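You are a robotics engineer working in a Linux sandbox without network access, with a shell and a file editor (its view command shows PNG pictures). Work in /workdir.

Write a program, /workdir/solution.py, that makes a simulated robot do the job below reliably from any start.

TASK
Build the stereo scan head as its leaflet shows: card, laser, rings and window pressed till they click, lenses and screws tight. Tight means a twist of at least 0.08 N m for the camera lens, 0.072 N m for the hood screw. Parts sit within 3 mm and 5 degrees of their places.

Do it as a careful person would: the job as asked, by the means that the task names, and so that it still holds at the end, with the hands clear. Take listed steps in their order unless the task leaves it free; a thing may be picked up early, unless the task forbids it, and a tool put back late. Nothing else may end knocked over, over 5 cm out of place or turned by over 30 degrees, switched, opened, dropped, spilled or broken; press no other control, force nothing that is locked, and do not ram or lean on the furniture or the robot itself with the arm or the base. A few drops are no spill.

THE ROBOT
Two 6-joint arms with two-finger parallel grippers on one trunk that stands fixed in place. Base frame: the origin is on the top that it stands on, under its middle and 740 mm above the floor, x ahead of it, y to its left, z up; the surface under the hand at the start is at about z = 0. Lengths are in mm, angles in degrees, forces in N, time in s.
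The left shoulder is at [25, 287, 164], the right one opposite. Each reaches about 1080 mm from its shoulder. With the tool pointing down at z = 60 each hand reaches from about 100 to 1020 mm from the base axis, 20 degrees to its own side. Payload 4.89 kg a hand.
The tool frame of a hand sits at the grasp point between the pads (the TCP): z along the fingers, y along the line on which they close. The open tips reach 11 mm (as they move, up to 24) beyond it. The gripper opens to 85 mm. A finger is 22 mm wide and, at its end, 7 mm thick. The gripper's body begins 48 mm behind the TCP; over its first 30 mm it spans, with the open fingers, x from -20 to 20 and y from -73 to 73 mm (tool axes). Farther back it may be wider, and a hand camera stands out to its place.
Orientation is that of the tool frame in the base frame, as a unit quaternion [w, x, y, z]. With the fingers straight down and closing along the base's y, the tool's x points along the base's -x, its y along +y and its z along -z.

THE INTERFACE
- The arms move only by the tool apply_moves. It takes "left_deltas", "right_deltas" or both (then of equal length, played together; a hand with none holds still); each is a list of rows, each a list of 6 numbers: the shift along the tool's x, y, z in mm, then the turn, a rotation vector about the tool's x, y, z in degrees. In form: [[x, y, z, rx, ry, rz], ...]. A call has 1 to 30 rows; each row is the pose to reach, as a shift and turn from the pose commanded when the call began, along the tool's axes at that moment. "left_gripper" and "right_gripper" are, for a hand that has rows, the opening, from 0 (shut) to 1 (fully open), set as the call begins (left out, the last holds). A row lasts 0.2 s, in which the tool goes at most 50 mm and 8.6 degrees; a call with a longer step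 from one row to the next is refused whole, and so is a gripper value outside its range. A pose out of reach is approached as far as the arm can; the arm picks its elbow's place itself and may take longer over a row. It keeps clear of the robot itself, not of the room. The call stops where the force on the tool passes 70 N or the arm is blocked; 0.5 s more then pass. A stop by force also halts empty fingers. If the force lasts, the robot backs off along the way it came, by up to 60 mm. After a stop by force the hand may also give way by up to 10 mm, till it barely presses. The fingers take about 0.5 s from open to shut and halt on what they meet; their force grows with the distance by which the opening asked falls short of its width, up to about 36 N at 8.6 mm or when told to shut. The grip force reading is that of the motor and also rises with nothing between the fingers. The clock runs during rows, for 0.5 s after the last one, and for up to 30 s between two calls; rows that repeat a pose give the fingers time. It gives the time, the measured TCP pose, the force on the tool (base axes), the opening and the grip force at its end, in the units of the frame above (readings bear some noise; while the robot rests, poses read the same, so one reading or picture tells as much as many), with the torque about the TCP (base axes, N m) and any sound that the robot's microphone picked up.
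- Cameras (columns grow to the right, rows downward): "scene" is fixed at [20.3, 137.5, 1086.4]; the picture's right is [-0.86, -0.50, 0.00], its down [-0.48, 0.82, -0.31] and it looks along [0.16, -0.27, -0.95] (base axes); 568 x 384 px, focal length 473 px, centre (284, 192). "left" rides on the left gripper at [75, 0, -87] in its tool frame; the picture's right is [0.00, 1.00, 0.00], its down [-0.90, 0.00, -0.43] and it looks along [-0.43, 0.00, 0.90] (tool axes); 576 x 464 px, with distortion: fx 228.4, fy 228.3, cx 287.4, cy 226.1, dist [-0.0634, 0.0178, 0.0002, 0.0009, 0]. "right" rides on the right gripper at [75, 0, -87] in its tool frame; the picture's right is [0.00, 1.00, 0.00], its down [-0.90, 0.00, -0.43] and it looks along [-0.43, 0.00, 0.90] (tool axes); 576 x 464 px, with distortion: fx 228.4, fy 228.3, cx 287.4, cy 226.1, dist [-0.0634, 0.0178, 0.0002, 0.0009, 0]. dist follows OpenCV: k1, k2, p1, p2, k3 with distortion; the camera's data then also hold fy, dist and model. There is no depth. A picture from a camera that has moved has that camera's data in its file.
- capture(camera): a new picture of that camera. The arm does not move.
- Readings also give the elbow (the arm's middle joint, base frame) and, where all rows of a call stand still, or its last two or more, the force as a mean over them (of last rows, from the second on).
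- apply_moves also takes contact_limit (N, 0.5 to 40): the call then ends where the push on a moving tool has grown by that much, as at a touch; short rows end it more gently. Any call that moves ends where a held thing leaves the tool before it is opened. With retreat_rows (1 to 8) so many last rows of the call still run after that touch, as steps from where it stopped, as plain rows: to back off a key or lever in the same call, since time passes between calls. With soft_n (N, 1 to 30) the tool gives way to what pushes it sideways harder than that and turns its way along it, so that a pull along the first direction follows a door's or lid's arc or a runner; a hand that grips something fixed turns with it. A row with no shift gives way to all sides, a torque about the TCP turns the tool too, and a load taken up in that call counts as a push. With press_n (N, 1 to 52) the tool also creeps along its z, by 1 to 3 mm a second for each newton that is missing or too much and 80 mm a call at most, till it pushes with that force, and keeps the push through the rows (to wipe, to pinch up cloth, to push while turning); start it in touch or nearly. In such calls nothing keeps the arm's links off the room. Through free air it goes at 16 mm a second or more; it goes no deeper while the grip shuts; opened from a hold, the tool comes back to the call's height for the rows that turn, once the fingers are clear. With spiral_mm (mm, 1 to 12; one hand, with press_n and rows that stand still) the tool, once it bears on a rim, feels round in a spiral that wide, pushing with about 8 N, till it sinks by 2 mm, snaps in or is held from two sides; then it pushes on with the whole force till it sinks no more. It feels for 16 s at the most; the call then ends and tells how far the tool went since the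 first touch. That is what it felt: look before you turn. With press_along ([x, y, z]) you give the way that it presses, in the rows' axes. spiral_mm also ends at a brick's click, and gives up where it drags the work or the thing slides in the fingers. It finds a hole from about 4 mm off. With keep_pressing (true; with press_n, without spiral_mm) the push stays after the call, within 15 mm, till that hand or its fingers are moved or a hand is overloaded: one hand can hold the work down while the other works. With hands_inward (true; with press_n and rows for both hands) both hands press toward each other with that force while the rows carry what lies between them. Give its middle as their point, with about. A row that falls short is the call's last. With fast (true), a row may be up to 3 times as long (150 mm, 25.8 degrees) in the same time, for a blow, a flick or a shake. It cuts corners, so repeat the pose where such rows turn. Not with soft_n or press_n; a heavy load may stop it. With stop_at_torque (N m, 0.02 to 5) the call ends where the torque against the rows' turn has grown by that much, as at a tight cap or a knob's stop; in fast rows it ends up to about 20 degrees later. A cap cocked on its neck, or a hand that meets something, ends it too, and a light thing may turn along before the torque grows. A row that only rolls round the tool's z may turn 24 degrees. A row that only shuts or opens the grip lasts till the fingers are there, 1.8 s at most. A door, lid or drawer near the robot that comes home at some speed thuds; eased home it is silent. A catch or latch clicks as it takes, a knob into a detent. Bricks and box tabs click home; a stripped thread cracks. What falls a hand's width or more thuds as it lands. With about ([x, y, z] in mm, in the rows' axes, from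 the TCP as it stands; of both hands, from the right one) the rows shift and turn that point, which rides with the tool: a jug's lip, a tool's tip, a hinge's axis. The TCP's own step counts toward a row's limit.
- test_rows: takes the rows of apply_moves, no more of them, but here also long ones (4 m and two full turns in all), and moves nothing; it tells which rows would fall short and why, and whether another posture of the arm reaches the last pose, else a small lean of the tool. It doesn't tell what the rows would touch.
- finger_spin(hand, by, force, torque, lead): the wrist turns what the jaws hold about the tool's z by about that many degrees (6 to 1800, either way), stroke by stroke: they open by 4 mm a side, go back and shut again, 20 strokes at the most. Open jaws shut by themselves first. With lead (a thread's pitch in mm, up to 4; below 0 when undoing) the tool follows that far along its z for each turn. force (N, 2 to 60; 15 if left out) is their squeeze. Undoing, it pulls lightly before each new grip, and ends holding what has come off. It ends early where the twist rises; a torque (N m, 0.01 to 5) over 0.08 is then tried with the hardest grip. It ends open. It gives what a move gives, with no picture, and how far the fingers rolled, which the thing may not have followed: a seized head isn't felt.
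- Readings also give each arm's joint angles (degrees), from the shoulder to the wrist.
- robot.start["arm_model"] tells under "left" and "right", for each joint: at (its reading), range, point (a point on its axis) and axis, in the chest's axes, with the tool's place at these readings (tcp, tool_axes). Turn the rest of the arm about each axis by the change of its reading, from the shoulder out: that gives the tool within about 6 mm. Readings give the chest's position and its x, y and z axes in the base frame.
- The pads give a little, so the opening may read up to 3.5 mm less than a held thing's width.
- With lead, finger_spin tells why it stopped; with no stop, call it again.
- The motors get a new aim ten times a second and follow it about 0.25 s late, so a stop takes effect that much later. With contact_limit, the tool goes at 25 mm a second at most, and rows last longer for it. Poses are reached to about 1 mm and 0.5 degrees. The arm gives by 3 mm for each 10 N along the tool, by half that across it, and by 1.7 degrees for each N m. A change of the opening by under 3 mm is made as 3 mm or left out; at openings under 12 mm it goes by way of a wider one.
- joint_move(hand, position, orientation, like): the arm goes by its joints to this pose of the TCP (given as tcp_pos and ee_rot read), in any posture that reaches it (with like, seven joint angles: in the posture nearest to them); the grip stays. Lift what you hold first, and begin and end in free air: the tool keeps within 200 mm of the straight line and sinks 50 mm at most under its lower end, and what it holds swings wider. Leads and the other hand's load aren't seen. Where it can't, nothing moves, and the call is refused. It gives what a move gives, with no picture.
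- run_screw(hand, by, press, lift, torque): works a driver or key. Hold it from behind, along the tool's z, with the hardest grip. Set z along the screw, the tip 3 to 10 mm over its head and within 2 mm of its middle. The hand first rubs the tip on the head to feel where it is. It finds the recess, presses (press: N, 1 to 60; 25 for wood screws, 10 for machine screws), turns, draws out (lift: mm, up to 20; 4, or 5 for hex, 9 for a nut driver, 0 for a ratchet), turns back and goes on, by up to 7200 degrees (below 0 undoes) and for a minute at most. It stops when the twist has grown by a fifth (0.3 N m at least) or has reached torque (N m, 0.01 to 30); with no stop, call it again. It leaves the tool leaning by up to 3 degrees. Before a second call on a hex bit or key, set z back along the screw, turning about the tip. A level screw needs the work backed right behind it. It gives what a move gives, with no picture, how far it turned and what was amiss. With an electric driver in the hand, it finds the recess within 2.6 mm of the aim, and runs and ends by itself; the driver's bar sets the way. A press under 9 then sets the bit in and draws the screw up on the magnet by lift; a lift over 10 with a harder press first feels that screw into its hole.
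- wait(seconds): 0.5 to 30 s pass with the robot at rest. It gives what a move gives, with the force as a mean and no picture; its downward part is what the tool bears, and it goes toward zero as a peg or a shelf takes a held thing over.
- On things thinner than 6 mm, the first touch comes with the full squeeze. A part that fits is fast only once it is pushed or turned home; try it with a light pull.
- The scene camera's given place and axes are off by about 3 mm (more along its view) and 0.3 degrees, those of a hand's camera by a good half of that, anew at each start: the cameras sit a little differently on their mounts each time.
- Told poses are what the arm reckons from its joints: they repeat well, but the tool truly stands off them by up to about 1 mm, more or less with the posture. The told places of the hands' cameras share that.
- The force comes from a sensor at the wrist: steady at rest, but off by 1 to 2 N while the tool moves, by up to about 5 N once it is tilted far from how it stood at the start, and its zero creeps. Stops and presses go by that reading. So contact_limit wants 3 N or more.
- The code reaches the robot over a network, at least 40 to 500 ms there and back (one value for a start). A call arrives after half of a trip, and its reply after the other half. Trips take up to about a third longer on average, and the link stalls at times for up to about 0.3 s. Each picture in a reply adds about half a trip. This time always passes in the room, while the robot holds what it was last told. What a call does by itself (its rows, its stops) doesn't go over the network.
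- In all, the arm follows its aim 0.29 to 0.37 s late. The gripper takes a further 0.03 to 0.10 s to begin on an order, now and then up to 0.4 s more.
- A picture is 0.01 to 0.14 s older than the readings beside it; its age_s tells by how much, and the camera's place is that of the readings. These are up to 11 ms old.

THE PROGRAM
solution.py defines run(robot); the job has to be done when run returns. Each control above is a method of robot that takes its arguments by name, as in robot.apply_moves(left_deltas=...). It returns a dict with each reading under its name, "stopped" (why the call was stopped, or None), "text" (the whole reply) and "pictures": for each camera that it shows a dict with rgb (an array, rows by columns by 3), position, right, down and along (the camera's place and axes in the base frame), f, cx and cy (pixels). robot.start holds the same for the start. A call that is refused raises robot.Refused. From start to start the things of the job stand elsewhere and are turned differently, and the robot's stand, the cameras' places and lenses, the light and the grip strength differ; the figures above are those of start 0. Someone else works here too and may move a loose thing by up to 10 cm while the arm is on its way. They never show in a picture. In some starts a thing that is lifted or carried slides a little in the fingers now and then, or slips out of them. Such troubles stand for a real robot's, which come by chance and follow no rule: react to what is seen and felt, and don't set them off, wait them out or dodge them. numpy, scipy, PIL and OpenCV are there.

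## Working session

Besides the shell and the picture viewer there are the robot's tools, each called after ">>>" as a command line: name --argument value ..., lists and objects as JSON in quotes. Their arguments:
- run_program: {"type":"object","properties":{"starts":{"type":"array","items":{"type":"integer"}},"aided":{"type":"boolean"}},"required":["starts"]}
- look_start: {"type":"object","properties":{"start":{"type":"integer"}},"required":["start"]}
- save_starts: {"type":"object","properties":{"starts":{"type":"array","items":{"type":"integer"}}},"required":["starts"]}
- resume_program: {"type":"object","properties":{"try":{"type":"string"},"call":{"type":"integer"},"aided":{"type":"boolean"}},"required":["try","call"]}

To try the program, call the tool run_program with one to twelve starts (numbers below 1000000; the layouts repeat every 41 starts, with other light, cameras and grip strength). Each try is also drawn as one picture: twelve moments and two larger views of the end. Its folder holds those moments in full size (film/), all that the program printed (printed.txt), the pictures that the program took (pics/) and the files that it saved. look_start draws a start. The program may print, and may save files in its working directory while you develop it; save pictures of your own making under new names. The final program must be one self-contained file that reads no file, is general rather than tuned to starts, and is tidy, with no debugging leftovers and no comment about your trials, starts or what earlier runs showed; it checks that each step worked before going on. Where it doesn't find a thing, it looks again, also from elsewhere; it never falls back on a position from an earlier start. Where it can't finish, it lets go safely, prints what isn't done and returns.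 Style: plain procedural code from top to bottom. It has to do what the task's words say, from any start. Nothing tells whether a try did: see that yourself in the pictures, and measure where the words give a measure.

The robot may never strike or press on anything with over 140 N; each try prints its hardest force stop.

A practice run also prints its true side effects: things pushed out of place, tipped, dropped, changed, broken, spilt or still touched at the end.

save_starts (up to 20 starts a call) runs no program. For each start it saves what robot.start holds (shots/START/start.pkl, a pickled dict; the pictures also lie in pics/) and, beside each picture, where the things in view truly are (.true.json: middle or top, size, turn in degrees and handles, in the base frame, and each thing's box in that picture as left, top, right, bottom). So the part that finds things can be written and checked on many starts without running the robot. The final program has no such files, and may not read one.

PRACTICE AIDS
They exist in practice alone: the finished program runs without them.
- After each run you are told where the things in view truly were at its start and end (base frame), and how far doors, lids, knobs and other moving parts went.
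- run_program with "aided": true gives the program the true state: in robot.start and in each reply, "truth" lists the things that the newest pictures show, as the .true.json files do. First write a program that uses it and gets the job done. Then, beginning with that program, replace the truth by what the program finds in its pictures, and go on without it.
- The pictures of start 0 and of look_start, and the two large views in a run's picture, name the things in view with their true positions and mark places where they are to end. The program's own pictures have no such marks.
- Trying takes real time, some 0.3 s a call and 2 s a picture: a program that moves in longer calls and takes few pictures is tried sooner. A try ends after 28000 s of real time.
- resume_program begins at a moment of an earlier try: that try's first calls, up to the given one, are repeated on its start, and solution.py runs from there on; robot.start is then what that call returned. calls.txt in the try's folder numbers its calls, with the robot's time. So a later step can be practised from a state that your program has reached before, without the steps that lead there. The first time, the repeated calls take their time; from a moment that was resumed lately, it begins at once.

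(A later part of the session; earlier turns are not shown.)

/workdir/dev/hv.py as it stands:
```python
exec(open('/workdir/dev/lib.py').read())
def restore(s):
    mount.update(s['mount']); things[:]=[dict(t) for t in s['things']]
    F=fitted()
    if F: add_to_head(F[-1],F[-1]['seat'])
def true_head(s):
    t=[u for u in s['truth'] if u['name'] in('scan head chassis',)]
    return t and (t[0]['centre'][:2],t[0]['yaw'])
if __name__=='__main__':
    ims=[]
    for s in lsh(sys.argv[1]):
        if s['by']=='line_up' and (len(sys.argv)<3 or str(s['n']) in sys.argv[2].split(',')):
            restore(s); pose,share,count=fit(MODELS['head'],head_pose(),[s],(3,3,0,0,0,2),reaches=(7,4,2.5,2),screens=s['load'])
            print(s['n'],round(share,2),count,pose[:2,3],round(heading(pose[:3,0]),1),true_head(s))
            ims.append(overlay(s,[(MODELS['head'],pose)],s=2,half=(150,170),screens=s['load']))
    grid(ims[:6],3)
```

```bash
cd /workdir && cat src/j_fitting.py src/k_job.py
```

```text
# ---------------------------------------------------------------- fitting a part

# How far above its seat a part enters the head, and how far above it stops if it lands on the rim of its hole.
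ENTRIES = {"card": (8, 8), "sink": (8, 8), "laser": (8, 8), "module": (8, 8), "hood": (42, 8), "screw": (22, 22),
           "lens": (18, 9), "ring": (30, 6), "window": (6, 6)}
CLICKING = ("card", "laser", "ring", "window")
TWIST = {"screw": 0.11, "lens": 0.125}      # N m, with a reserve over what is asked
FREE_TURN = {"screw": 1900, "lens": 800}    # degrees for which a thread surely runs free


def clicked(since):
    return any(word in line for line in heard[since:] for word in ("snap", "click"))


def press(robot, hand, force):
    """Push along the tool with this force, then ease off again. Returns how far down that took the tool."""
    before = tool(hand)[2, 3]
    play(robot, hand, [aim[hand]] * (10 if force > 12 else 5), press_n=force)
    aim[hand] = tool(hand)
    sunk = before - tool(hand)[2, 3]
    play(robot, hand, [aim[hand]] * (6 if force > 12 else 3), press_n=1.5)
    aim[hand] = tool(hand)
    return sunk


def line_up(robot, hand, seat):
    """Bring the part over its seat and look at both. Returns the tool's pose at the seat, or None."""
    thing, goal = held[hand], None
    kind = thing["kind"]
    rise = shift(z=ENTRIES[kind][0] + (38 if seat[2, 3] < DECK and kind != "hood" else 28))
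    for _ in range(4):
        poses = [pose for _, pose in fitting_poses(hand, kind, seat, thing["grasp"])]
        near = [pose for pose in poses if goal is not None and np.abs(untwist(inverse(goal) @ pose)).max() < 6]
        if near or not poses:
            return near[0] if near else None
        goal = poses[0]
        hovers = [rise @ goal @ shift(y=aside) for aside in ((115, -115, 80, -80, 0) if kind == "hood" else (0,))]
        travel(robot, hand, max(hovers, key=lambda hover: min(room(hand, [hover], thing["width"], thing), 12)))
        shot = snap(robot, hand)
        check_grasp(hand, [shot])
        see_head(robot, shot)
    raise Trouble("the head does not keep still")


def next_spot(tries, rim):
    """Where the hole most likely is (x, y in the tool's axes), after these tries: spot, landing, height."""
    spots = np.mgrid[-4:4.1:0.2, -3:3.1:0.2].reshape(2, -1).T
    odds = (1 + ((spots / (2.0, 1.5)) ** 2).sum(1)) ** -4.0
    for spot, landing, short in tries:
        aimed_at, hit = (np.exp(-(np.linalg.norm(spots - point, axis=1) / 0.6) ** 3) for point in (spot, landing))
        odds *= (1 - 0.3 * aimed_at) * (1 + 9 * hit if short < rim - 2.5 else 1 - 0.9 * hit)
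    return spots[odds.argmax()]


def feel_way_in(robot, hand, goal, kind):
    """Lower the part; where it lands on a rim, lift it and try beside that spot. Tells whether it went in."""
    rim, tries = ENTRIES[kind][1] - 0.5, []
    lag = (tool(hand)[:3, 3] - aim[hand][:3, 3]) * (1, 1, 0)
    for count in range(20):
        spot = next_spot(tries, rim)
        target = shift(*-lag) @ goal @ shift(*spot) @ turn(z=(0, 0.4, -0.4)[count % 3] * (count > 5))
        raised = shift(z=(ENTRIES[kind][1] + 2) * (count > 0)) @ aim[hand]
        beside = shift(z=raised[2, 3] - target[2, 3]) @ target
        play(robot, hand, [*straight(aim[hand], raised, 30), beside, beside,
                           *straight(beside, shift(z=-3) @ target, 11)], contact_limit=3.5)
        lag += 0.4 * (tool(hand)[:3, 3] - target[:3, 3] - lag) * (1, 1, 0)
        landing, short = (inverse(goal) @ tool(hand))[:2, 3], tool(hand)[2, 3] - goal[2, 3]
        touch = short
        rim = max(rim, short)
        if short > 1.5 and kind not in TWIST:
            short -= press(robot, hand, 10)
        note("probe", spot, landing, touch, short)
        if short < rim - 2:
            return True
        tries.append((spot, landing, short))
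    return False


def insert(robot, hand, goal):
    """Take the part down into its seat, and press it home if it has to click."""
    thing, since = held[hand], len(heard)
    kind = thing["kind"]
    depth, rim = ENTRIES[kind]
    above = shift(z=depth + 16) @ goal
    if np.linalg.norm(tool(hand)[:3, 3] - above[:3, 3]) > 40:
        travel(robot, hand, shift(z=14) @ above)
    glide(robot, hand, above, 80, contact_limit=6)
    glide(robot, hand, shift(z=rim + 3) @ goal, 15, contact_limit=4)
    entered = feel_way_in(robot, hand, goal, kind)
    for force in (24, 32) if entered and kind in CLICKING else ():
        if not clicked(since):
            press(robot, hand, force)
            note("pressed", force, clicked(since), tool(hand)[2, 3] - goal[2, 3])
    if not clicked(since) and (kind in CLICKING or not entered):
        glide(robot, hand, shift(z=depth + 30) @ aim[hand], 30)
        thing["misfit"] = True
        raise Trouble(f"the {kind} does not go in")


def feel_top(robot, hand, pose, top, width=0.0):
    """Set the finger tips down under pose. Returns by how much what they touch is higher than top."""
    level = frame((pose[0, 3], pose[1, 3], top + tip_reach(width)), pose[:3, :3])
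    glide(robot, hand, shift(z=16) @ level, 80)
    set_grip(robot, hand, width)
    glide(robot, hand, shift(z=-7) @ level, 9, contact_limit=3)
    note("top", tool(hand)[2, 3] - level[2, 3])
    return tool(hand)[2, 3] - level[2, 3]


def roll(robot, hand, pose, angle, pause=0, **options):
    """After a pause of so many rows, roll the tool about its z to this angle from pose."""
    start = untwist(inverse(pose) @ aim[hand])[5]
    angles = [start] * pause + list(np.linspace(start, angle, int(abs(angle - start) / 23.5) + 2)[1:])
    return play(robot, hand, [pose @ turn(z=angle) for angle in angles], **options)


def run_down(robot, hand, pose, kind):
    """Spin the part most of the way in with quick strokes; they end early if it gets stiff."""
    half, wide = STROKES[kind] / 2, (GRIPS[kind][1] + 8) / 85
    for _ in range(FREE_TURN[kind] // STROKES[kind]):
        roll(robot, hand, pose, -half, 2, **{hand + "_gripper": wide})
        if roll(robot, hand, pose, half, 2, stop_at_torque=0.12, **{hand + "_gripper": 0.0})["stopped"]:
            note("stiff", _)
            break
    set_grip(robot, hand, 85 * wide)


def stroke(robot, hand, pose, kind, start):
    """From this roll angle, turn the part on by one stroke. Returns why that ended early, if it did."""
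    roll(robot, hand, pose, start)
    reply = take_in(robot.finger_spin(hand=hand, by=STROKES[kind] / 2 - start, torque=TWIST[kind], lead=0.01))
    aim[hand] = pose @ turn(z=untwist(inverse(pose) @ tool(hand))[5])
    if np.linalg.norm(tool(hand)[:3, 3] - pose[:3, 3]) > 0.9:
        play(robot, hand, [aim[hand]])
    if reply["stopped"]:
        note("spin", reply["stopped"], untwist(inverse(pose) @ tool(hand)))
    return reply["stopped"] or ""


def over_screw(robot, hand, over):
    """Feel for the hood beside the screw's head. Returns the pose that keeps the finger tips just clear of it."""
    feel_top(robot, hand, over, head_pose()[2, 3] + ROOF, 16)
    return frame((*over[:2, 3], tool(hand)[2, 3] + 0.5), over[:3, :3])


def tighten(robot, hand, over, kind):
    """Turn the part under the hand in, till its twist has risen to what is asked. Tells whether it has."""
    pose, risen = over_screw(robot, hand, over) if kind == "screw" else over, 0
    stop = stroke(robot, hand, pose, kind, 0)
    if not stop:
        run_down(robot, hand, pose, kind)
    for count in range(34 if kind == "screw" else 16):
        if kind == "screw" and (stop or count == 0):
            pose = over_screw(robot, hand, over)
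        stop = stroke(robot, hand, pose, kind, -STROKES[kind] / 2)
        risen += "rose to the torque" in stop
        if risen == (2 if kind == "screw" else 1):
            note("strokes", count)
            return True
    return False


def fit_part(robot, hand, seat):
    """Set the part in this hand into its seat, make it fast and check that it is."""
    thing = held[hand]
    kind = thing["kind"]
    goal = line_up(robot, hand, seat)
    if goal is None:
        return
    insert(robot, hand, goal)
    top = carry(head_pose() @ seat, (0, 0, height_of(kind)))[2]
    over = frame((*tool(hand)[:2, 3], max(tool(hand)[2, 3], goal[2, 3])), goal[:3, :3])
    if kind == "lens":
        held[hand] = None
        thing.update(state="loose", pose=head_pose() @ seat)
    else:
        release(robot, hand, 7)
    fast = kind not in TWIST or tighten(robot, hand, over, kind)
    glide(robot, hand, shift(z=8) @ aim[hand], 40)
    excess = 0.0 if kind == "ring" else feel_top(robot, hand, over, top)
    if excess > 1.5 and kind not in TWIST:
        excess -= press(robot, hand, 20)
    glide(robot, hand, shift(z=STAND_OFF) @ aim[hand])
    note("fitted", kind, fast, excess)
    if not fast or abs(excess) > 2.5:
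        thing.update(pose=shift(z=max(excess, 0)) @ head_pose() @ seat, misfit=True)
        raise Trouble(f"the {kind} does not sit as it should")
    add_to_head(thing, seat)
    see_head(robot, snap(robot, hand))


# ---------------------------------------------------------------- the job

# The leaflet's steps after the chassis: each part and its seat, in the chassis's frame.
STEPS = [("card", shift(0, SLOT_Y, LEDGE)), ("sink", shift(*SINK_AT, LEDGE)), ("laser", shift(*LASER_AT, LEDGE)),
         *[("module", shift(side * CAMERA_X, 0, LEDGE)) for side in (1, -1)], ("hood", shift(z=LEDGE)),
         *[("screw", shift(side * SCREW_X, 0, ROOF - 22)) for side in (1, -1)],
         *[("lens", shift(side * CAMERA_X, 0, 37.5)) for side in (1, -1)],
         *[("ring", shift(side * CAMERA_X, 0, ROOF)) for side in (1, -1)], ("window", shift(*LASER_AT, ROOF))]


def loose(kind):
    return [thing for thing in things if thing["kind"] == kind and thing["state"] == "loose"]


def within_reach(pose):
    """Whether each step could be done by some hand, were the chassis at this pose."""
    kept = things[:]
    things[:] = [thing for thing in standing() if thing["kind"] != "chassis"]
    things.append({"kind": "chassis", "state": "fitted", "rank": 0, "pose": pose})
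    for rank, (kind, seat) in enumerate(STEPS, 1):
        things[:] = [thing for thing in things if thing["kind"] != kind or thing["state"] != "loose"]
        able = any(can_fit(hand, kind, seat) for hand in HANDS)
        things.append({"kind": kind, "state": "fitted", "rank": rank, "pose": pose @ seat})
        if not able:
            break
    things[:] = kept
    return able


def set_up_chassis(robot):
    """Do the next thing that leaves the chassis standing where the head can be built on it."""
    hand = next((hand for hand in HANDS if held[hand] is not None), None)
    if hand is not None:
        held[hand]["moved"] = True
        put_aside(robot, hand, within_reach)
    elif not loose("chassis"):
        take_stock(robot)
    else:
        chassis = loose("chassis")[0]
        if chassis.get("astray") or not look_closely(chassis, look_round(robot, chassis["pose"][:3, 3], 1)[0]):
            seek(robot, chassis)
        elif chassis.get("moved") or within_reach(chassis["pose"]) or not ways_to_take(chassis):
            add_to_head(chassis, shift())
        else:
            fetch(robot, chassis)


def advance(robot, kind, seat):
    """Do the next thing that brings a part of this kind into its seat."""
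    hand = next((hand for hand in HANDS if held[hand] is not None), None)
    thing = held.get(hand)
    if hand is None and not loose(kind):
        take_stock(robot)
    elif hand is None:
        merits = [max([way["merit"] for way in ways_to_take(thing, seat)], default=-99)
                  + 99 * bool(thing.get("misfit") or thing.get("astray")) for thing in loose(kind)]
        fetch(robot, loose(kind)[int(np.argmax(merits))], seat)
    elif not thing.get("misfit") and fitting_poses(hand, kind, seat, thing["grasp"]):
        fit_part(robot, hand, seat)
    else:
        poses = None if thing.get("misfit") else meeting(hand, seat)
        if poses:
            hand_over(robot, hand, *poses)
        else:
            put_aside(robot, hand, lambda pose: any(
                way["ready"] for way in ways_to_take(dict(thing, pose=pose, state="loose"), seat)))


def do_step(robot, kind, seat):
    """Work at one step till it is done, recovering from what goes wrong on the way. Tells whether it is."""
    done = len(fitted())
    for _ in range(24):
        try:
            if kind == "chassis":
                set_up_chassis(robot)
            else:
                advance(robot, kind, seat)
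        except (Trouble, robot.Refused) as trouble:
            print(f"{trouble}; trying again")
            note("TROUBLE", trouble)
        if len(fitted()) > done:
            return True
    return False


def start_up(robot):
    """Raise both hands, and count the far side of the bench as taken till it has been seen."""
    take_in(robot.start)
    bench["fixtures"] = [(np.eye(4), [block(400, 2000, 0, 265, x=720)])]
    for hand in HANDS:
        aim[hand] = tool(hand)
        glide(robot, hand, shift(z=max(345 - aim[hand][2, 3], 1)) @ aim[hand])


def clear_hands(robot):
    """Put down whatever is still held and take both hands out of the way."""
    for hand in HANDS:
        try:
            if held[hand] is not None:
                put_aside(robot, hand)
            park(robot, hand)
        except (Trouble, robot.Refused) as trouble:
            print(trouble)


def run(robot):
    start_up(robot)
    steps = [("chassis", shift()), *STEPS]
    while steps and do_step(robot, *steps[0]):
        print(f"{steps.pop(0)[0]}: done")
    clear_hands(robot)
    print("not done: " + ", ".join(kind for kind, _ in steps) if steps else "The scan head is built.")
```

```bash
cd /workdir && cat dev/rep dev/sm dev/lg dev/ed.py dev/off.py dev/show.py; echo; dev/rep 030; ls runs | tail -20; du -sh runs; df -h /workdir
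```

```text
#!/bin/bash
# one line per step for each start of a run
for d in $(ls -d /workdir/runs/$1* | sort -V); do python3 - $d <<'PY'
import sys,re
L=open(sys.argv[1]+'/log.txt').read().split('\n'); out=[]; cur=None; t=0
for l in L:
    m=re.match(r'#\d+ ([\d.]+) ',l)
    if m: t=float(m[1])
    if l.startswith('====='): cur=dict(k=l.split()[2][:3],t=t,p=0,x=''); out.append(cur)
    if cur is None: continue
    cur['e']=t
    if '> probe' in l: cur['p']+=1
    if '> TROUBLE' in l: cur['x']+='!'
    if '> SLID' in l: cur['x']+='s'
    if 'passed its limit' in l or 'blocked' in l: cur['x']+='F'
    if 'out of reach' in l: cur['x']+='R'
    if '> stiff' in l: cur['x']+='q'
    if 'by look_round' in l and cur['k']!='cha': cur['x']+='l'
def sq(x): return ''.join(c+(str(x.count(c)) if x.count(c)>1 else '') for c in dict.fromkeys(x))
print(sys.argv[1].split('/')[-1][4:],*[f"{c['k']}{c['e']-c['t']:.0f}"+(f"p{c['p']}" if c['p']>1 else '')+sq(c['x']) for c in out],*[l.split('real')[1] for l in L if '> cpu' in l])
PY
done
#!/bin/bash
# short summary of a run: notes only.  usage: sm RUN [exclude-regex] [width]
d=$(ls -d /workdir/runs/$1* | tail -1)
grep -E "^(  >|  TRUE|=====|.*STOP:[^s])" $d/log.txt | grep -Ev "> found|finger_spin|${2:-zzzz}" | sed 's/left_mean force[^|]*| right_mean force: \[[^]]*\]//; s/apply_moves //; s/_deltas//; s/  */ /g; s/ off in tool axes//' | cut -c1-${3:-150}
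#!/bin/bash
d=$(ls -d /workdir/runs/$1* | tail -1)
sed 's/left_mean force[^|]*| right_mean force: \[[^]]*\]//; s/apply_moves //; s/_deltas//; s/: the force on the tool changed by as much as was asked; the commanded.*/ TOUCH/; s/STOP:stopped in row.*//' $d/log.txt | cut -c1-${2:-240}
import sys
def ed(name,*pairs):
    p='/workdir/src/'+name; s=open(p).read()
    for a,b in zip(pairs[::2],pairs[1::2]):
        assert s.count(a)==1,(name,s.count(a),a); s=s.replace(a,b)
    open(p,'w').write(s)
def defn(name,fn,text):
    """replace (or delete) a top-level function"""
    import re
    p='/workdir/src/'+name; s=open(p).read()
    m=re.search(r'^def '+fn+r'\(.*?(?=^\S|\Z)',s,re.S|re.M)
    m=re.search(r'^def '+fn+r'\(.*\n(?:(?:[ \t].*)?\n)*',s,re.M); assert m,fn
    tail=s[m.end():]
    open(p,'w').write(s[:m.start()]+(text.strip('\n')+'\n'+('\n\n' if tail else '') if text.strip() else '')+tail)
"""offline: load a saved state"""
exec(open('/workdir/dev/lib.py').read())
def note(*a): print('  >',*[np.round(x,2) if isinstance(x,(float,np.floating,np.ndarray)) else x for x in a])
def put(h,T,w=40):
    q=solve_arm(h,T) if T.ndim==2 else T; T=place_arm(h,q)[0][0]
    x,y,z,ww=Rotation.from_matrix(T[:3,:3]).as_quat(); now.update({h+'_tcp_pos':T[:3,3],h+'_ee_rot':[ww,x,y,z],h+'_joint angles':np.insert(q,2,0),h+'_width':w}); aim[h]=T
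def state(run,tag):
    d=pickle.load(open(sorted(glob.glob(f'/workdir/runs/{run}*'))[-1]+f'/state_{tag}.pkl','rb')); things[:]=d['things']; mount.update(d['mount']); bench.update(d['bench'])
    for h in HANDS: held[h]=None if d['held'][h] is None else things[d['held'][h]]; put(h,d['aim'][h] if solve_arm(h,d['aim'][h]) is not None else PARKS[0])
    if fitted(): add_to_head(fitted()[-1],fitted()[-1]['seat'])
def why(hand,pose,width,skip=()):
    q=solve_arm(hand,pose)
    if q is None: return 'no ik'
    c,r,l=arm_balls(hand,q,width); pad=r+np.where(np.arange(len(r))<l,6,np.clip(r-8,0,4)); out={}
    for t in standing(*skip): out[t['kind']]=min(out.get(t['kind'],999),min((distance_to(s,carry(inverse(t['pose']),c[0,3:]))-pad[3:]).min() for s in MODELS[t['kind']]['solids']))
    d=clutter_distance(c[0,3:])-pad[3:]; out['clutter@'+str(c[0,3+d.argmin()].round())]=d.min(); out['total']=room(hand,[pose],width,skip=skip)
    return q.round(),[(k,round(v,1)) for k,v in sorted(out.items(),key=lambda kv:kv[1])[:3]]
"""show.py RUN n1,n2,.. [scale] : snaps with believed things overlaid"""
exec(open('/workdir/dev/hv.py').read().split("if __name__")[0])
ims=[]; sc=float(sys.argv[3]) if len(sys.argv)>3 else 1
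for s in lsh(sys.argv[1],[int(x) for x in sys.argv[2].split(',')]):
    restore(s); im=cv2.resize(u8(s)[:380],None,fx=sc,fy=sc,interpolation=cv2.INTER_CUBIC)
    for t in things:
        if len(sys.argv)>4 and t['kind'] not in sys.argv[4]: continue
        e=visible_edges(MODELS[t['kind']],t['pose'],s,spacing=3)
        for p in (project(s,carry(t['pose'],e[:,:3])) if len(e) else []): cv2.circle(im,tuple((((p+0.5)*sc-0.5)*16).astype(int)),10,(255,0,255),-1,cv2.LINE_AA,4)
    cv2.putText(im,f"{s['n']} {s['hand']} {s['by']}",(5,18),0,0.55,(255,0,0),2); ims.append(im)
grid(ims,min(len(ims),2 if sc>=1 else 3))

start0 cha117
start1 cha101
start2 cha117
start3 cha90
start4 cha136 car208!l3
start5 cha208 car137p12s sin69p2 las118p2 mod44s mod63p3 hoo178p6! scr1254p37s2q!17l3  3219.57
start6 cha134 car56p2 sin43s las77 mod54 mod38 hoo64l3 scr623s!  1857.37
start7 cha202 car63s2 sin41 las104p3s mod53 mod59 hoo50 scr447!l3q scr509!2l6sq len195q len174sF!20l3  3008.82
start9 cha114
start10 cha61
start11 cha153 car66s sin86 las85s2 mod62p2 mod44 hoo48 scr753p21!2l6s3 scr20!24  1864.38
start13 cha122
024_start8
025_start8
026_start8
027_start8
028_start0
028_start1
028_start2
029_start0
030_start0
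030_start1
030_start10
030_start11
030_start13
030_start2
030_start3
030_start4
030_start5
030_start6
030_start7
030_start9
7.6G	runs
Filesystem      Size  Used Avail Use% Mounted on
/dev/vda        252G  9.1G   73G  12% /
```

```bash
cd /workdir && cat dev/lib.py; ls runs/030_start4 runs/030_start4/film; cat runs/030_start4/printed.txt
```

```text
import glob,pickle,json,sys,os,time
for _f in sorted(glob.glob('/workdir/src/*.py')): exec(compile(open(_f).read(),_f,'exec'))
np.set_printoptions(precision=2, suppress=True, linewidth=170)
def grid(ims,n,path='/workdir/v/a.png'):
    h=max(i.shape[0] for i in ims); w=max(i.shape[1] for i in ims)
    ims=[cv2.copyMakeBorder(i,0,h-i.shape[0],0,w-i.shape[1],cv2.BORDER_CONSTANT) for i in ims]
    while len(ims)%n: ims.append(np.zeros_like(ims[0]))
    cv2.imwrite(path,np.vstack([np.hstack(ims[i:i+n]) for i in range(0,len(ims),n)])[...,::-1])
def u8(shot): return np.clip(shot['rgb']*225,0,255).astype(np.uint8)
def overlay(shot,items,s=3,half=None,at=None,screens=()):
    pts=[]
    for model,pose in items:
        e=visible_edges(model,pose,shot,screens)
        if len(e): pts.append(project(shot,carry(pose,e[:,:3])))
    im=u8(shot); H,W=im.shape[:2]
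    al=np.vstack(pts) if pts else np.array([[W/2,H/2]])
    if at is not None: al=project(shot,np.atleast_2d(at))
    if half is None: lo=np.maximum(al.min(0)-12,0).astype(int); hi=np.minimum(al.max(0)+12,(W,H)).astype(int)
    else:
        c=np.clip((al.min(0)+al.max(0))/2,half,np.array((W,H))-half); lo=(c-half).astype(int); hi=lo+2*np.array(half)
    im=cv2.resize(im[lo[1]:hi[1],lo[0]:hi[0]],None,fx=s,fy=s,interpolation=cv2.INTER_CUBIC)
    for k,P in enumerate(pts):
        for p in P: cv2.circle(im,tuple((((p-lo+0.5)*s-0.5)*16).astype(int)),16,[(255,0,255),(0,255,0),(0,255,255)][k%3],-1,cv2.LINE_AA,4)
    return im
def rect(shot,T,xr,yr,s,tick=10):
    xs=np.arange(xr[0],xr[1],1/s); ys=np.arange(yr[1],yr[0],-1/s)
    X=np.stack(np.broadcast_arrays(xs[None,:],ys[:,None],0.),-1)
    uv=project(shot,carry(T,X)).astype(np.float32)
    im=cv2.remap(u8(shot),uv[...,0],uv[...,1],cv2.INTER_CUBIC)
    if tick:
        for x in range(-600,600,tick):
            for y in range(-600,600,tick):
                if xr[0]<=x<xr[1] and yr[0]<y<=yr[1]: cv2.circle(im,(int((x-xr[0])*s),int((yr[1]-y)*s)),3 if (x%50==0 and y%50==0) else 1,(255,0,255),-1)
    return im
def oldshots(run):
    return [dict(develop(s['pic'],s['hand'],frame(*s['pose']),85),tag=s['tag']) for s in pickle.load(open(f'/workdir/runs/{run}/shots.pkl','rb'))]
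def lsh(run,n=None):
    run=f'/workdir/runs/{run}' if os.path.isdir(f'/workdir/runs/{run}') else sorted(glob.glob(f'/workdir/runs/{run}*'))[-1]
    out=[]
    for f in sorted(glob.glob(run+'/sh/*.pkl')):
        if n is not None and int(f[-8:-4]) not in n: continue
        s=pickle.load(open(f,'rb')); s['rgb']=s['rgb'].astype(np.float32); out.append(s)
    return out
def groups(model,pose,shots):
    marks=swatches(model); colour,group=marks[:,6].astype(int),marks[:,7].astype(int); halo=group<0
    P=carry(pose,marks[:,:3]); N=marks[:,3:6]@pose[:3,:3].T; F=np.zeros(len(P)); W=np.zeros(len(P))
    for s in shots:
        facing=(unit(camera(s)[:3,3]-P)*N).sum(-1); px=project(s,P)[None]
        w=np.where(halo,ramp(np.abs(facing),0.45,0.25),ramp(facing,0.15,0.6))*sample(unhidden(s),px)[0]
        f=np.array([sample(colours_of(s)[c],px[:,i:i+1])[0,0] for i,c in enumerate(colour)])
        f[halo]=(1-f[halo])*(0.5+0.5*sample(colours_of(s)[-1],px[:,halo])[0]); F+=w*f; W+=w
    return ' '.join(f"{g}:{COLOURS[colour[group==g][0]]}{F[group==g].sum()/W[group==g].sum():.2f}/{W[group==g].sum()/len(shots):.0f}" for g in np.unique(group) if W[group==g].sum()>0.5)
runs/030_start4:
calls.txt
film
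film.png
log.txt
pics
printed.txt
sh
solution.py
state_0.pkl

runs/030_start4/film:
00_0s.png
01_17s.png
02_33s.png
03_54s.png
04_82s.png
05_98s.png
06_152s.png
07_175s.png
08_208s.png
09_245s.png
10_296s.png
11_346s.png
chassis: done
the card slipped out of the left hand; trying again
too many surveys
```

View /workdir/runs/030_start7/film.png

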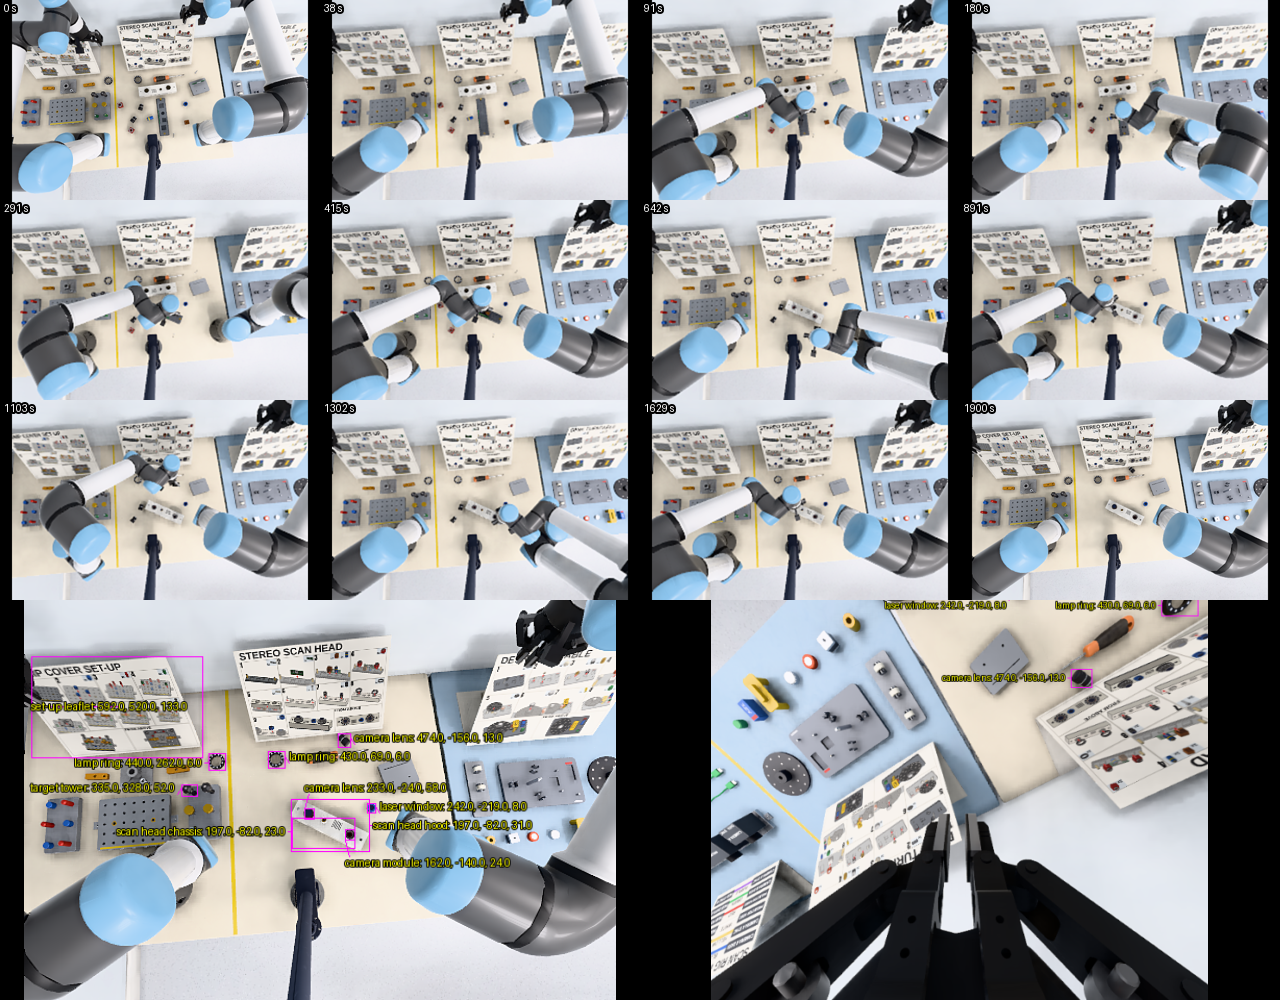

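```bash
cd /workdir && dev/lg 030_start4 200 | sed -n '/===== 1/,$p' | head -60
```

```text
===== 1 card 79
  > way card left 56.19 True 21.6 0.0
#80 141.0 {'left': 1, 'left_gripper': 0.25411764705882356} l:[437.2, 482.9, 466.2] F[-0.1, 0.3, 0.4] w21.8  | head pan, tilt: [-4.8, 66.7] 
#81 145.6 {'right': 18} r:[437.1, -483.6, 466.7] F[-0.6, 0.0, 0.5] w10.0 head pan, tilt: [-4.8, 66.7] 
#82 152.4 {'left': 29} l:[381.0, -310.8, 95.3] F[-0.1, 0.2, -0.1] w21.8 head pan, tilt: [-4.8, 66.7] 
#83 snap left by approach
  > close holder [0.92 0.85 0.92 0.85 0.92 0.86] 0.87 [ 1.12 -0.3   0.    0.    0.    0.03]
  > close card [0.21 0.59 0.   0.12] 0.7 [-1.13  0.3   0.    0.    0.    0.03]
#84 154.2 {'left': 1} l:[381.3, -309.7, 87.5] F[0.1, -0.2, 0.4] w21.8 head pan, tilt: [-4.8, 66.7] 
#85 156.6 {'left': 5, 'contact_limit': 5} l:[381.4, -309.5, 50.4] F[-0.1, 0.1, 0.3] w21.8 head pan, tilt: [-4.8, 66.7] 
#86 158.3 {'left': 4, 'contact_limit': 3} l:[381.4, -309.7, 44.9] F[0.2, 0.5, 0.5] w21.8 head pan, tilt: [-4.8, 66.7] 
  > short -0.53
#87 159.6 {'left': 1, 'left_gripper': 0.0} l:[381.4, -309.7, 44.9] F[-0.1, 0.7, 0.5] w5.5  | head pan, tilt: [-4.8, 66.7] 
#88 161.5 {'left': 5} l:[381.1, -309.5, 95.5] F[-0.1, 0.3, -0.4] w5.5 head pan, tilt: [-4.8, 66.7] 
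#89 snap left by take
  TRUE held card off in tool axes [-0.6 -2.   0.3] tilt 0 believed 0.1
  > grasp card [0.57 0.45 0.4  0.41 0.47 0.46 0.53] 57 [ 0.13  0.16 -0.04 -0.04  0.27  0.45]
#90 163.8 {'left': 9} l:[346.4, -186.4, 106.9] F[-0.2, 0.7, -0.5] w0.0 head pan, tilt: [-4.8, 66.7] | stopped in row 5 (left hand): the held thing left the tool; the commanded pose is now the measured
  > TROUBLE the card slipped out of the left hand
#91 165.3 {'left': 1, 'left_gripper': 0.10588235294117647} l:[346.4, -186.3, 106.9] F[0.1, 0.1, -0.2] w10.0  | head pan, tilt: [-4.8, 66.7] 
#92 169.5 {'left': 16} l:[318.0, -186.4, 170.1] F[0.3, -0.3, 0.1] w10.0 head pan, tilt: [-4.8, 66.7] 
#93 snap left by look_round
#94 174.6 {'left': 19} l:[362.9, -212.4, 169.7] F[-0.6, 0.2, -0.2] w10.0 head pan, tilt: [-4.8, 66.7] 
#95 snap left by look_round
#96 179.7 {'left': 19} l:[363.8, -160.8, 169.4] F[0.0, -0.6, 0.4] w10.0 head pan, tilt: [-4.8, 66.7] 
#97 snap left by look_round
  > head 0.92 1 1373 [-1.17 -0.21  0.    0.    0.    0.03]
#98 183.0 {'left': 1, 'left_gripper': 0.10588235294117647} l:[363.7, -160.8, 169.4] F[0.0, -0.3, 0.8] w10.0  | head pan, tilt: [-4.8, 66.7] 
#99 186.3 {'left': 12} l:[401.5, 150.1, 361.9] F[-0.3, 1.0, 1.3] w10.0 head pan, tilt: [-4.8, 66.7] 
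#100 snap left by survey
#101 188.0 {'left': 2} l:[401.6, 104.6, 361.9] F[-0.3, 1.6, 1.3] w10.0 head pan, tilt: [-4.8, 66.7] 
#102 snap left by survey
#103 190.9 {'left': 8} l:[455.2, 199.3, 213.6] F[-0.3, -0.1, 0.1] w10.0 head pan, tilt: [-4.8, 66.7] 
#104 snap left by survey
#105 192.6 {'left': 2} l:[455.3, 155.0, 213.0] F[-0.2, 1.1, 0.3] w10.0 head pan, tilt: [-4.8, 66.7] 
#106 snap left by survey
#107 195.1 {'left': 6} l:[454.8, -0.3, 213.4] F[0.0, 1.0, -0.3] w10.0 head pan, tilt: [-4.8, 66.7] 
#108 snap left by survey
#109 196.8 {'left': 2} l:[455.2, -45.0, 212.3] F[-0.3, 0.3, -0.1] w10.0 head pan, tilt: [-4.8, 66.7] 
#110 snap left by survey
#111 199.4 {'left': 6} l:[315.4, 0.2, 213.1] F[-0.5, -0.5, 0.1] w10.0 head pan, tilt: [-4.8, 66.7] 
#112 snap left by survey
#113 201.0 {'left': 2} l:[314.6, -44.9, 213.5] F[0.2, 0.6, -0.7] w10.0 head pan, tilt: [-4.8, 66.7] 
#114 snap left by survey
#115 203.5 {'left': 6} l:[185.3, 0.2, 212.8] F[0.0, 0.1, -0.9] w10.0 head pan, tilt: [-4.8, 66.7] 
#116 snap left by survey
#117 205.2 {'left': 2} l:[184.5, -44.7, 213.7] F[0.6, 0.9, -0.4] w10.0 head pan, tilt: [-4.8, 66.7] 
#118 snap left by survey
#119 208.3 {'left': 9} l:[175.1, 200.2, 213.9] F[0.3, 0.1, 0.6] w10.0 head pan, tilt: [-4.8, 66.7] 
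#120 snap left by survey
#121 210.0 {'left': 2} l:[174.7, 154.6, 213.0] F[0.4, 0.7, 0.1] w10.0 head pan, tilt: [-4.8, 66.7] 
#122 snap left by survey
#123 212.5 {'left': 6} l:[315.4, 200.2, 213.0] F[-0.1, 0.4, -0.3] w10.0 head pan, tilt: [-4.8, 66.7] 
#124 snap left by survey
#125 214.2 {'left': 2} l:[315.4, 154.8, 212.9] F[0.1, 0.1, -0.2] w10.0 head pan, tilt: [-4.8, 66.7] 
#126 snap left by survey
#127 218.3 {'left': 14} l:[437.9, 483.2, 466.2] F[0.3, 0.3, 0.5] w10.0 head pan, tilt: [-4.8, 66.7] 
#128 219.3 {'right': 1, 'right_gripper': 0.10588235294117647} r:[437.1, -482.8, 466.8] F[-0.3, 0.3, 0.5] w10.0  | head pan, tilt: [-4.8, 66.7] 
#129 222.3 {'right': 9} r:[400.6, -300.1, 362.4] F[-0.4, -2.7, -0.6] w10.0 head pan, tilt: [-4.8, 66.7] 
#130 snap right by survey
```

```bash
cd /workdir && grep -n -E "left the tool|slipped" runs/*/log.txt | sed 's/head pan[^|]*//; s/apply_moves//' | cut -c1-220
```

```text
runs/028_start1/log.txt:111:#88 144.6  {'right_deltas': 5} r:[186.7, -75.9, 78.2] F[0.0, 0.4, 0.4] w0.0 stopped in row 5 (right hand): the held thing left the tool; the commanded pose is now the measured one STOP:stopped
runs/028_start1/log.txt:112:  > TROUBLE the chassis slipped out of the right hand
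runs/028_start2/log.txt:388:#279 468.4  {'left_deltas': 5} l:[200.2, -359.6, 59.5] F[-1.5, -0.8, -1.2] w0.0 stopped in row 5 (left hand): the held thing left the tool; the commanded pose is now the measured one STOP:stop
runs/028_start2/log.txt:389:  > TROUBLE the laser slipped out of the left hand
runs/030_start4/log.txt:118:#90 163.8  {'left_deltas': 9} l:[346.4, -186.4, 106.9] F[-0.2, 0.7, -0.5] w0.0 | stopped in row 5 (left hand): the held thing left the tool; the commanded pose is now the measured one STOP:sto
runs/030_start4/log.txt:119:  > TROUBLE the card slipped out of the left hand
runs/030_start6/log.txt:399:#268 489.0  {'left_deltas': 24} l:[274.3, -170.7, 96.1] F[-0.8, -0.5, -0.1] w0.0 stopped in row 12 (left hand): the held thing left the tool; the commanded pose is now the measured one STOP:st
runs/030_start6/log.txt:400:  > TROUBLE the screw slipped out of the left hand
runs/030_start7/log.txt:403:#273 598.8  {'right_deltas': 5} r:[455.1, -319.7, 51.5] F[0.3, 0.9, -0.4] w0.0 stopped in row 3 (right hand): the held thing left the tool; the commanded pose is now the measured one STOP:stop
runs/030_start7/log.txt:404:  > TROUBLE the screw slipped out of the right hand
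runs/030_start7/log.txt:573:#409 1050.2  {'right_deltas': 12} r:[431.4, -188.3, 100.8] F[-0.5, 1.6, 0.3] w0.0 heard: thud | stopped in row 6 (right hand): the held thing left the tool; the commanded pose is now the measu
runs/030_start7/log.txt:574:  > TROUBLE the screw slipped out of the right hand
runs/030_start7/log.txt:874:#638 1774.1  {'right_deltas': 4} r:[368.1, -73.6, 162.1] F[-0.5, 3.9, -2.4] w22.1 stopped in row 4 (right hand): the held thing left the tool; the commanded pose is now the measured one STOP:s
runs/030_start7/log.txt:877:  > TROUBLE the lens slipped out of the right hand
```

```bash
cd /workdir && for d in runs/02* runs/03*; do echo -n "$d: "; grep -c "by take" $d/log.txt 2>/dev/null| tr '\n' ' '; grep -E "=====" $d/log.txt 2>/dev/null| awk '{printf "%s ", $3}'; echo; done; ls shots; cat shots/4/pics/000_scene.true.json | head -c 1500
```

```text
runs/020_start8: 0 
runs/021_start10: 0 
runs/021_start13: 0 
runs/021_start14: 0 
runs/021_start16: 0 
runs/021_start19: 0 
runs/021_start2: 0 
runs/021_start5: 0 
runs/021_start7: 0 
runs/022_start8: 0 card sink 
runs/023_start8: 0 card sink 
runs/024_start8: 0 card sink laser module module hood screw screw 
runs/025_start8: 0 card sink laser module module hood screw screw lens lens ring ring window 
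runs/026_start8: 0 
runs/027_start8: 0 
runs/028_start0: 8 chassis card sink laser module module hood screw 
runs/028_start1: 9 chassis card sink laser module module hood screw screw 
runs/028_start2: 13 chassis card sink laser 
runs/029_start0: 0 
runs/030_start0: 0 chassis 
runs/030_start1: 0 chassis 
runs/030_start10: 0 chassis 
runs/030_start11: 11 chassis card sink laser module module hood screw screw 
runs/030_start13: 0 chassis 
runs/030_start2: 0 chassis 
runs/030_start3: 0 chassis 
runs/030_start4: 1 chassis card 
runs/030_start5: 11 chassis card sink laser module module hood screw 
runs/030_start6: 18 chassis card sink laser module module hood screw 
runs/030_start7: 12 chassis card sink laser module module hood screw screw lens lens 
runs/030_start9: 0 chassis 
0
1
10
11
12
13
14
15
16
17
18
19
2
3
4
5
6
7
8
9
{"time_s": 0.0, "things": [{"name": "scan head chassis", "centre": [264.0, -53.0, 23.0], "size": [234.0, 58.0, 46.0], "yaw": -90.0, "tilt": 0, "foot_top_z": [0.0, 46.0], "box": [256, 179, 325, 200]}, {"name": "copper heat sink", "centre": [287.0, -419.0, 17.0], "size": [25.0, 25.0, 34.0], "yaw": -25.0, "tilt": 0, "foot_top_z": [0.0, 34.0], "box": [389, 168, 401, 180]}, {"name": "camera module", "centre": [167.0, 218.0, 18.0], "size": [29.0, 29.0, 36.0], "yaw": 79.0, "tilt": 0, "foot_top_z": [0.0, 36.0], "box": [203, 215, 216, 227]}, {"name": "camera module", "centre": [124.0, 126.0, 18.0], "size": [29.0, 29.0, 36.0], "yaw": -16.0, "tilt": 0, "foot_top_z": [0.0, 36.0], "box": [232, 226, 244, 238]}, {"name": "scan head hood", "centre": [347.0, -53.0, 25.0], "size": [234.0, 58.0, 49.0], "yaw": -95.0, "tilt": 0, "foot_top_z": [0.0, 49.0], "box": [254, 155, 323, 175]}, {"name": "circuit card", "centre": [380.0, -310.0, 22.0], "size": [80.0, 6.0, 37.0], "yaw":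 -99.0, "tilt": 2, "foot_top_z": [4.0, 41.0], "box": [348, 148, 372, 153]}, {"name": "laser module", "centre": [217.0, -251.0, 10.0], "size": [20.0, 20.0, 42.0], "yaw": -117.0, "tilt": 90, "foot_top_z": [0.0, 20.0], "box": [343, 192, 357, 201]}, {"name": "camera lens", "centre": [435.0, 132.0, 13.0], "size": [27.0, 27.0, 41.0], "yaw": -32.0, "tilt": 87, "foot_top_z": [-1.0, 28.0], "box": [229, 143, 241, 155]}, {"name": "camera lens", "centre": [186.0, 18.0, 13.0], "size": [27.0, 27.0, 41.0], "yaw": -100.0, "tilt": 87, "foot_to
```

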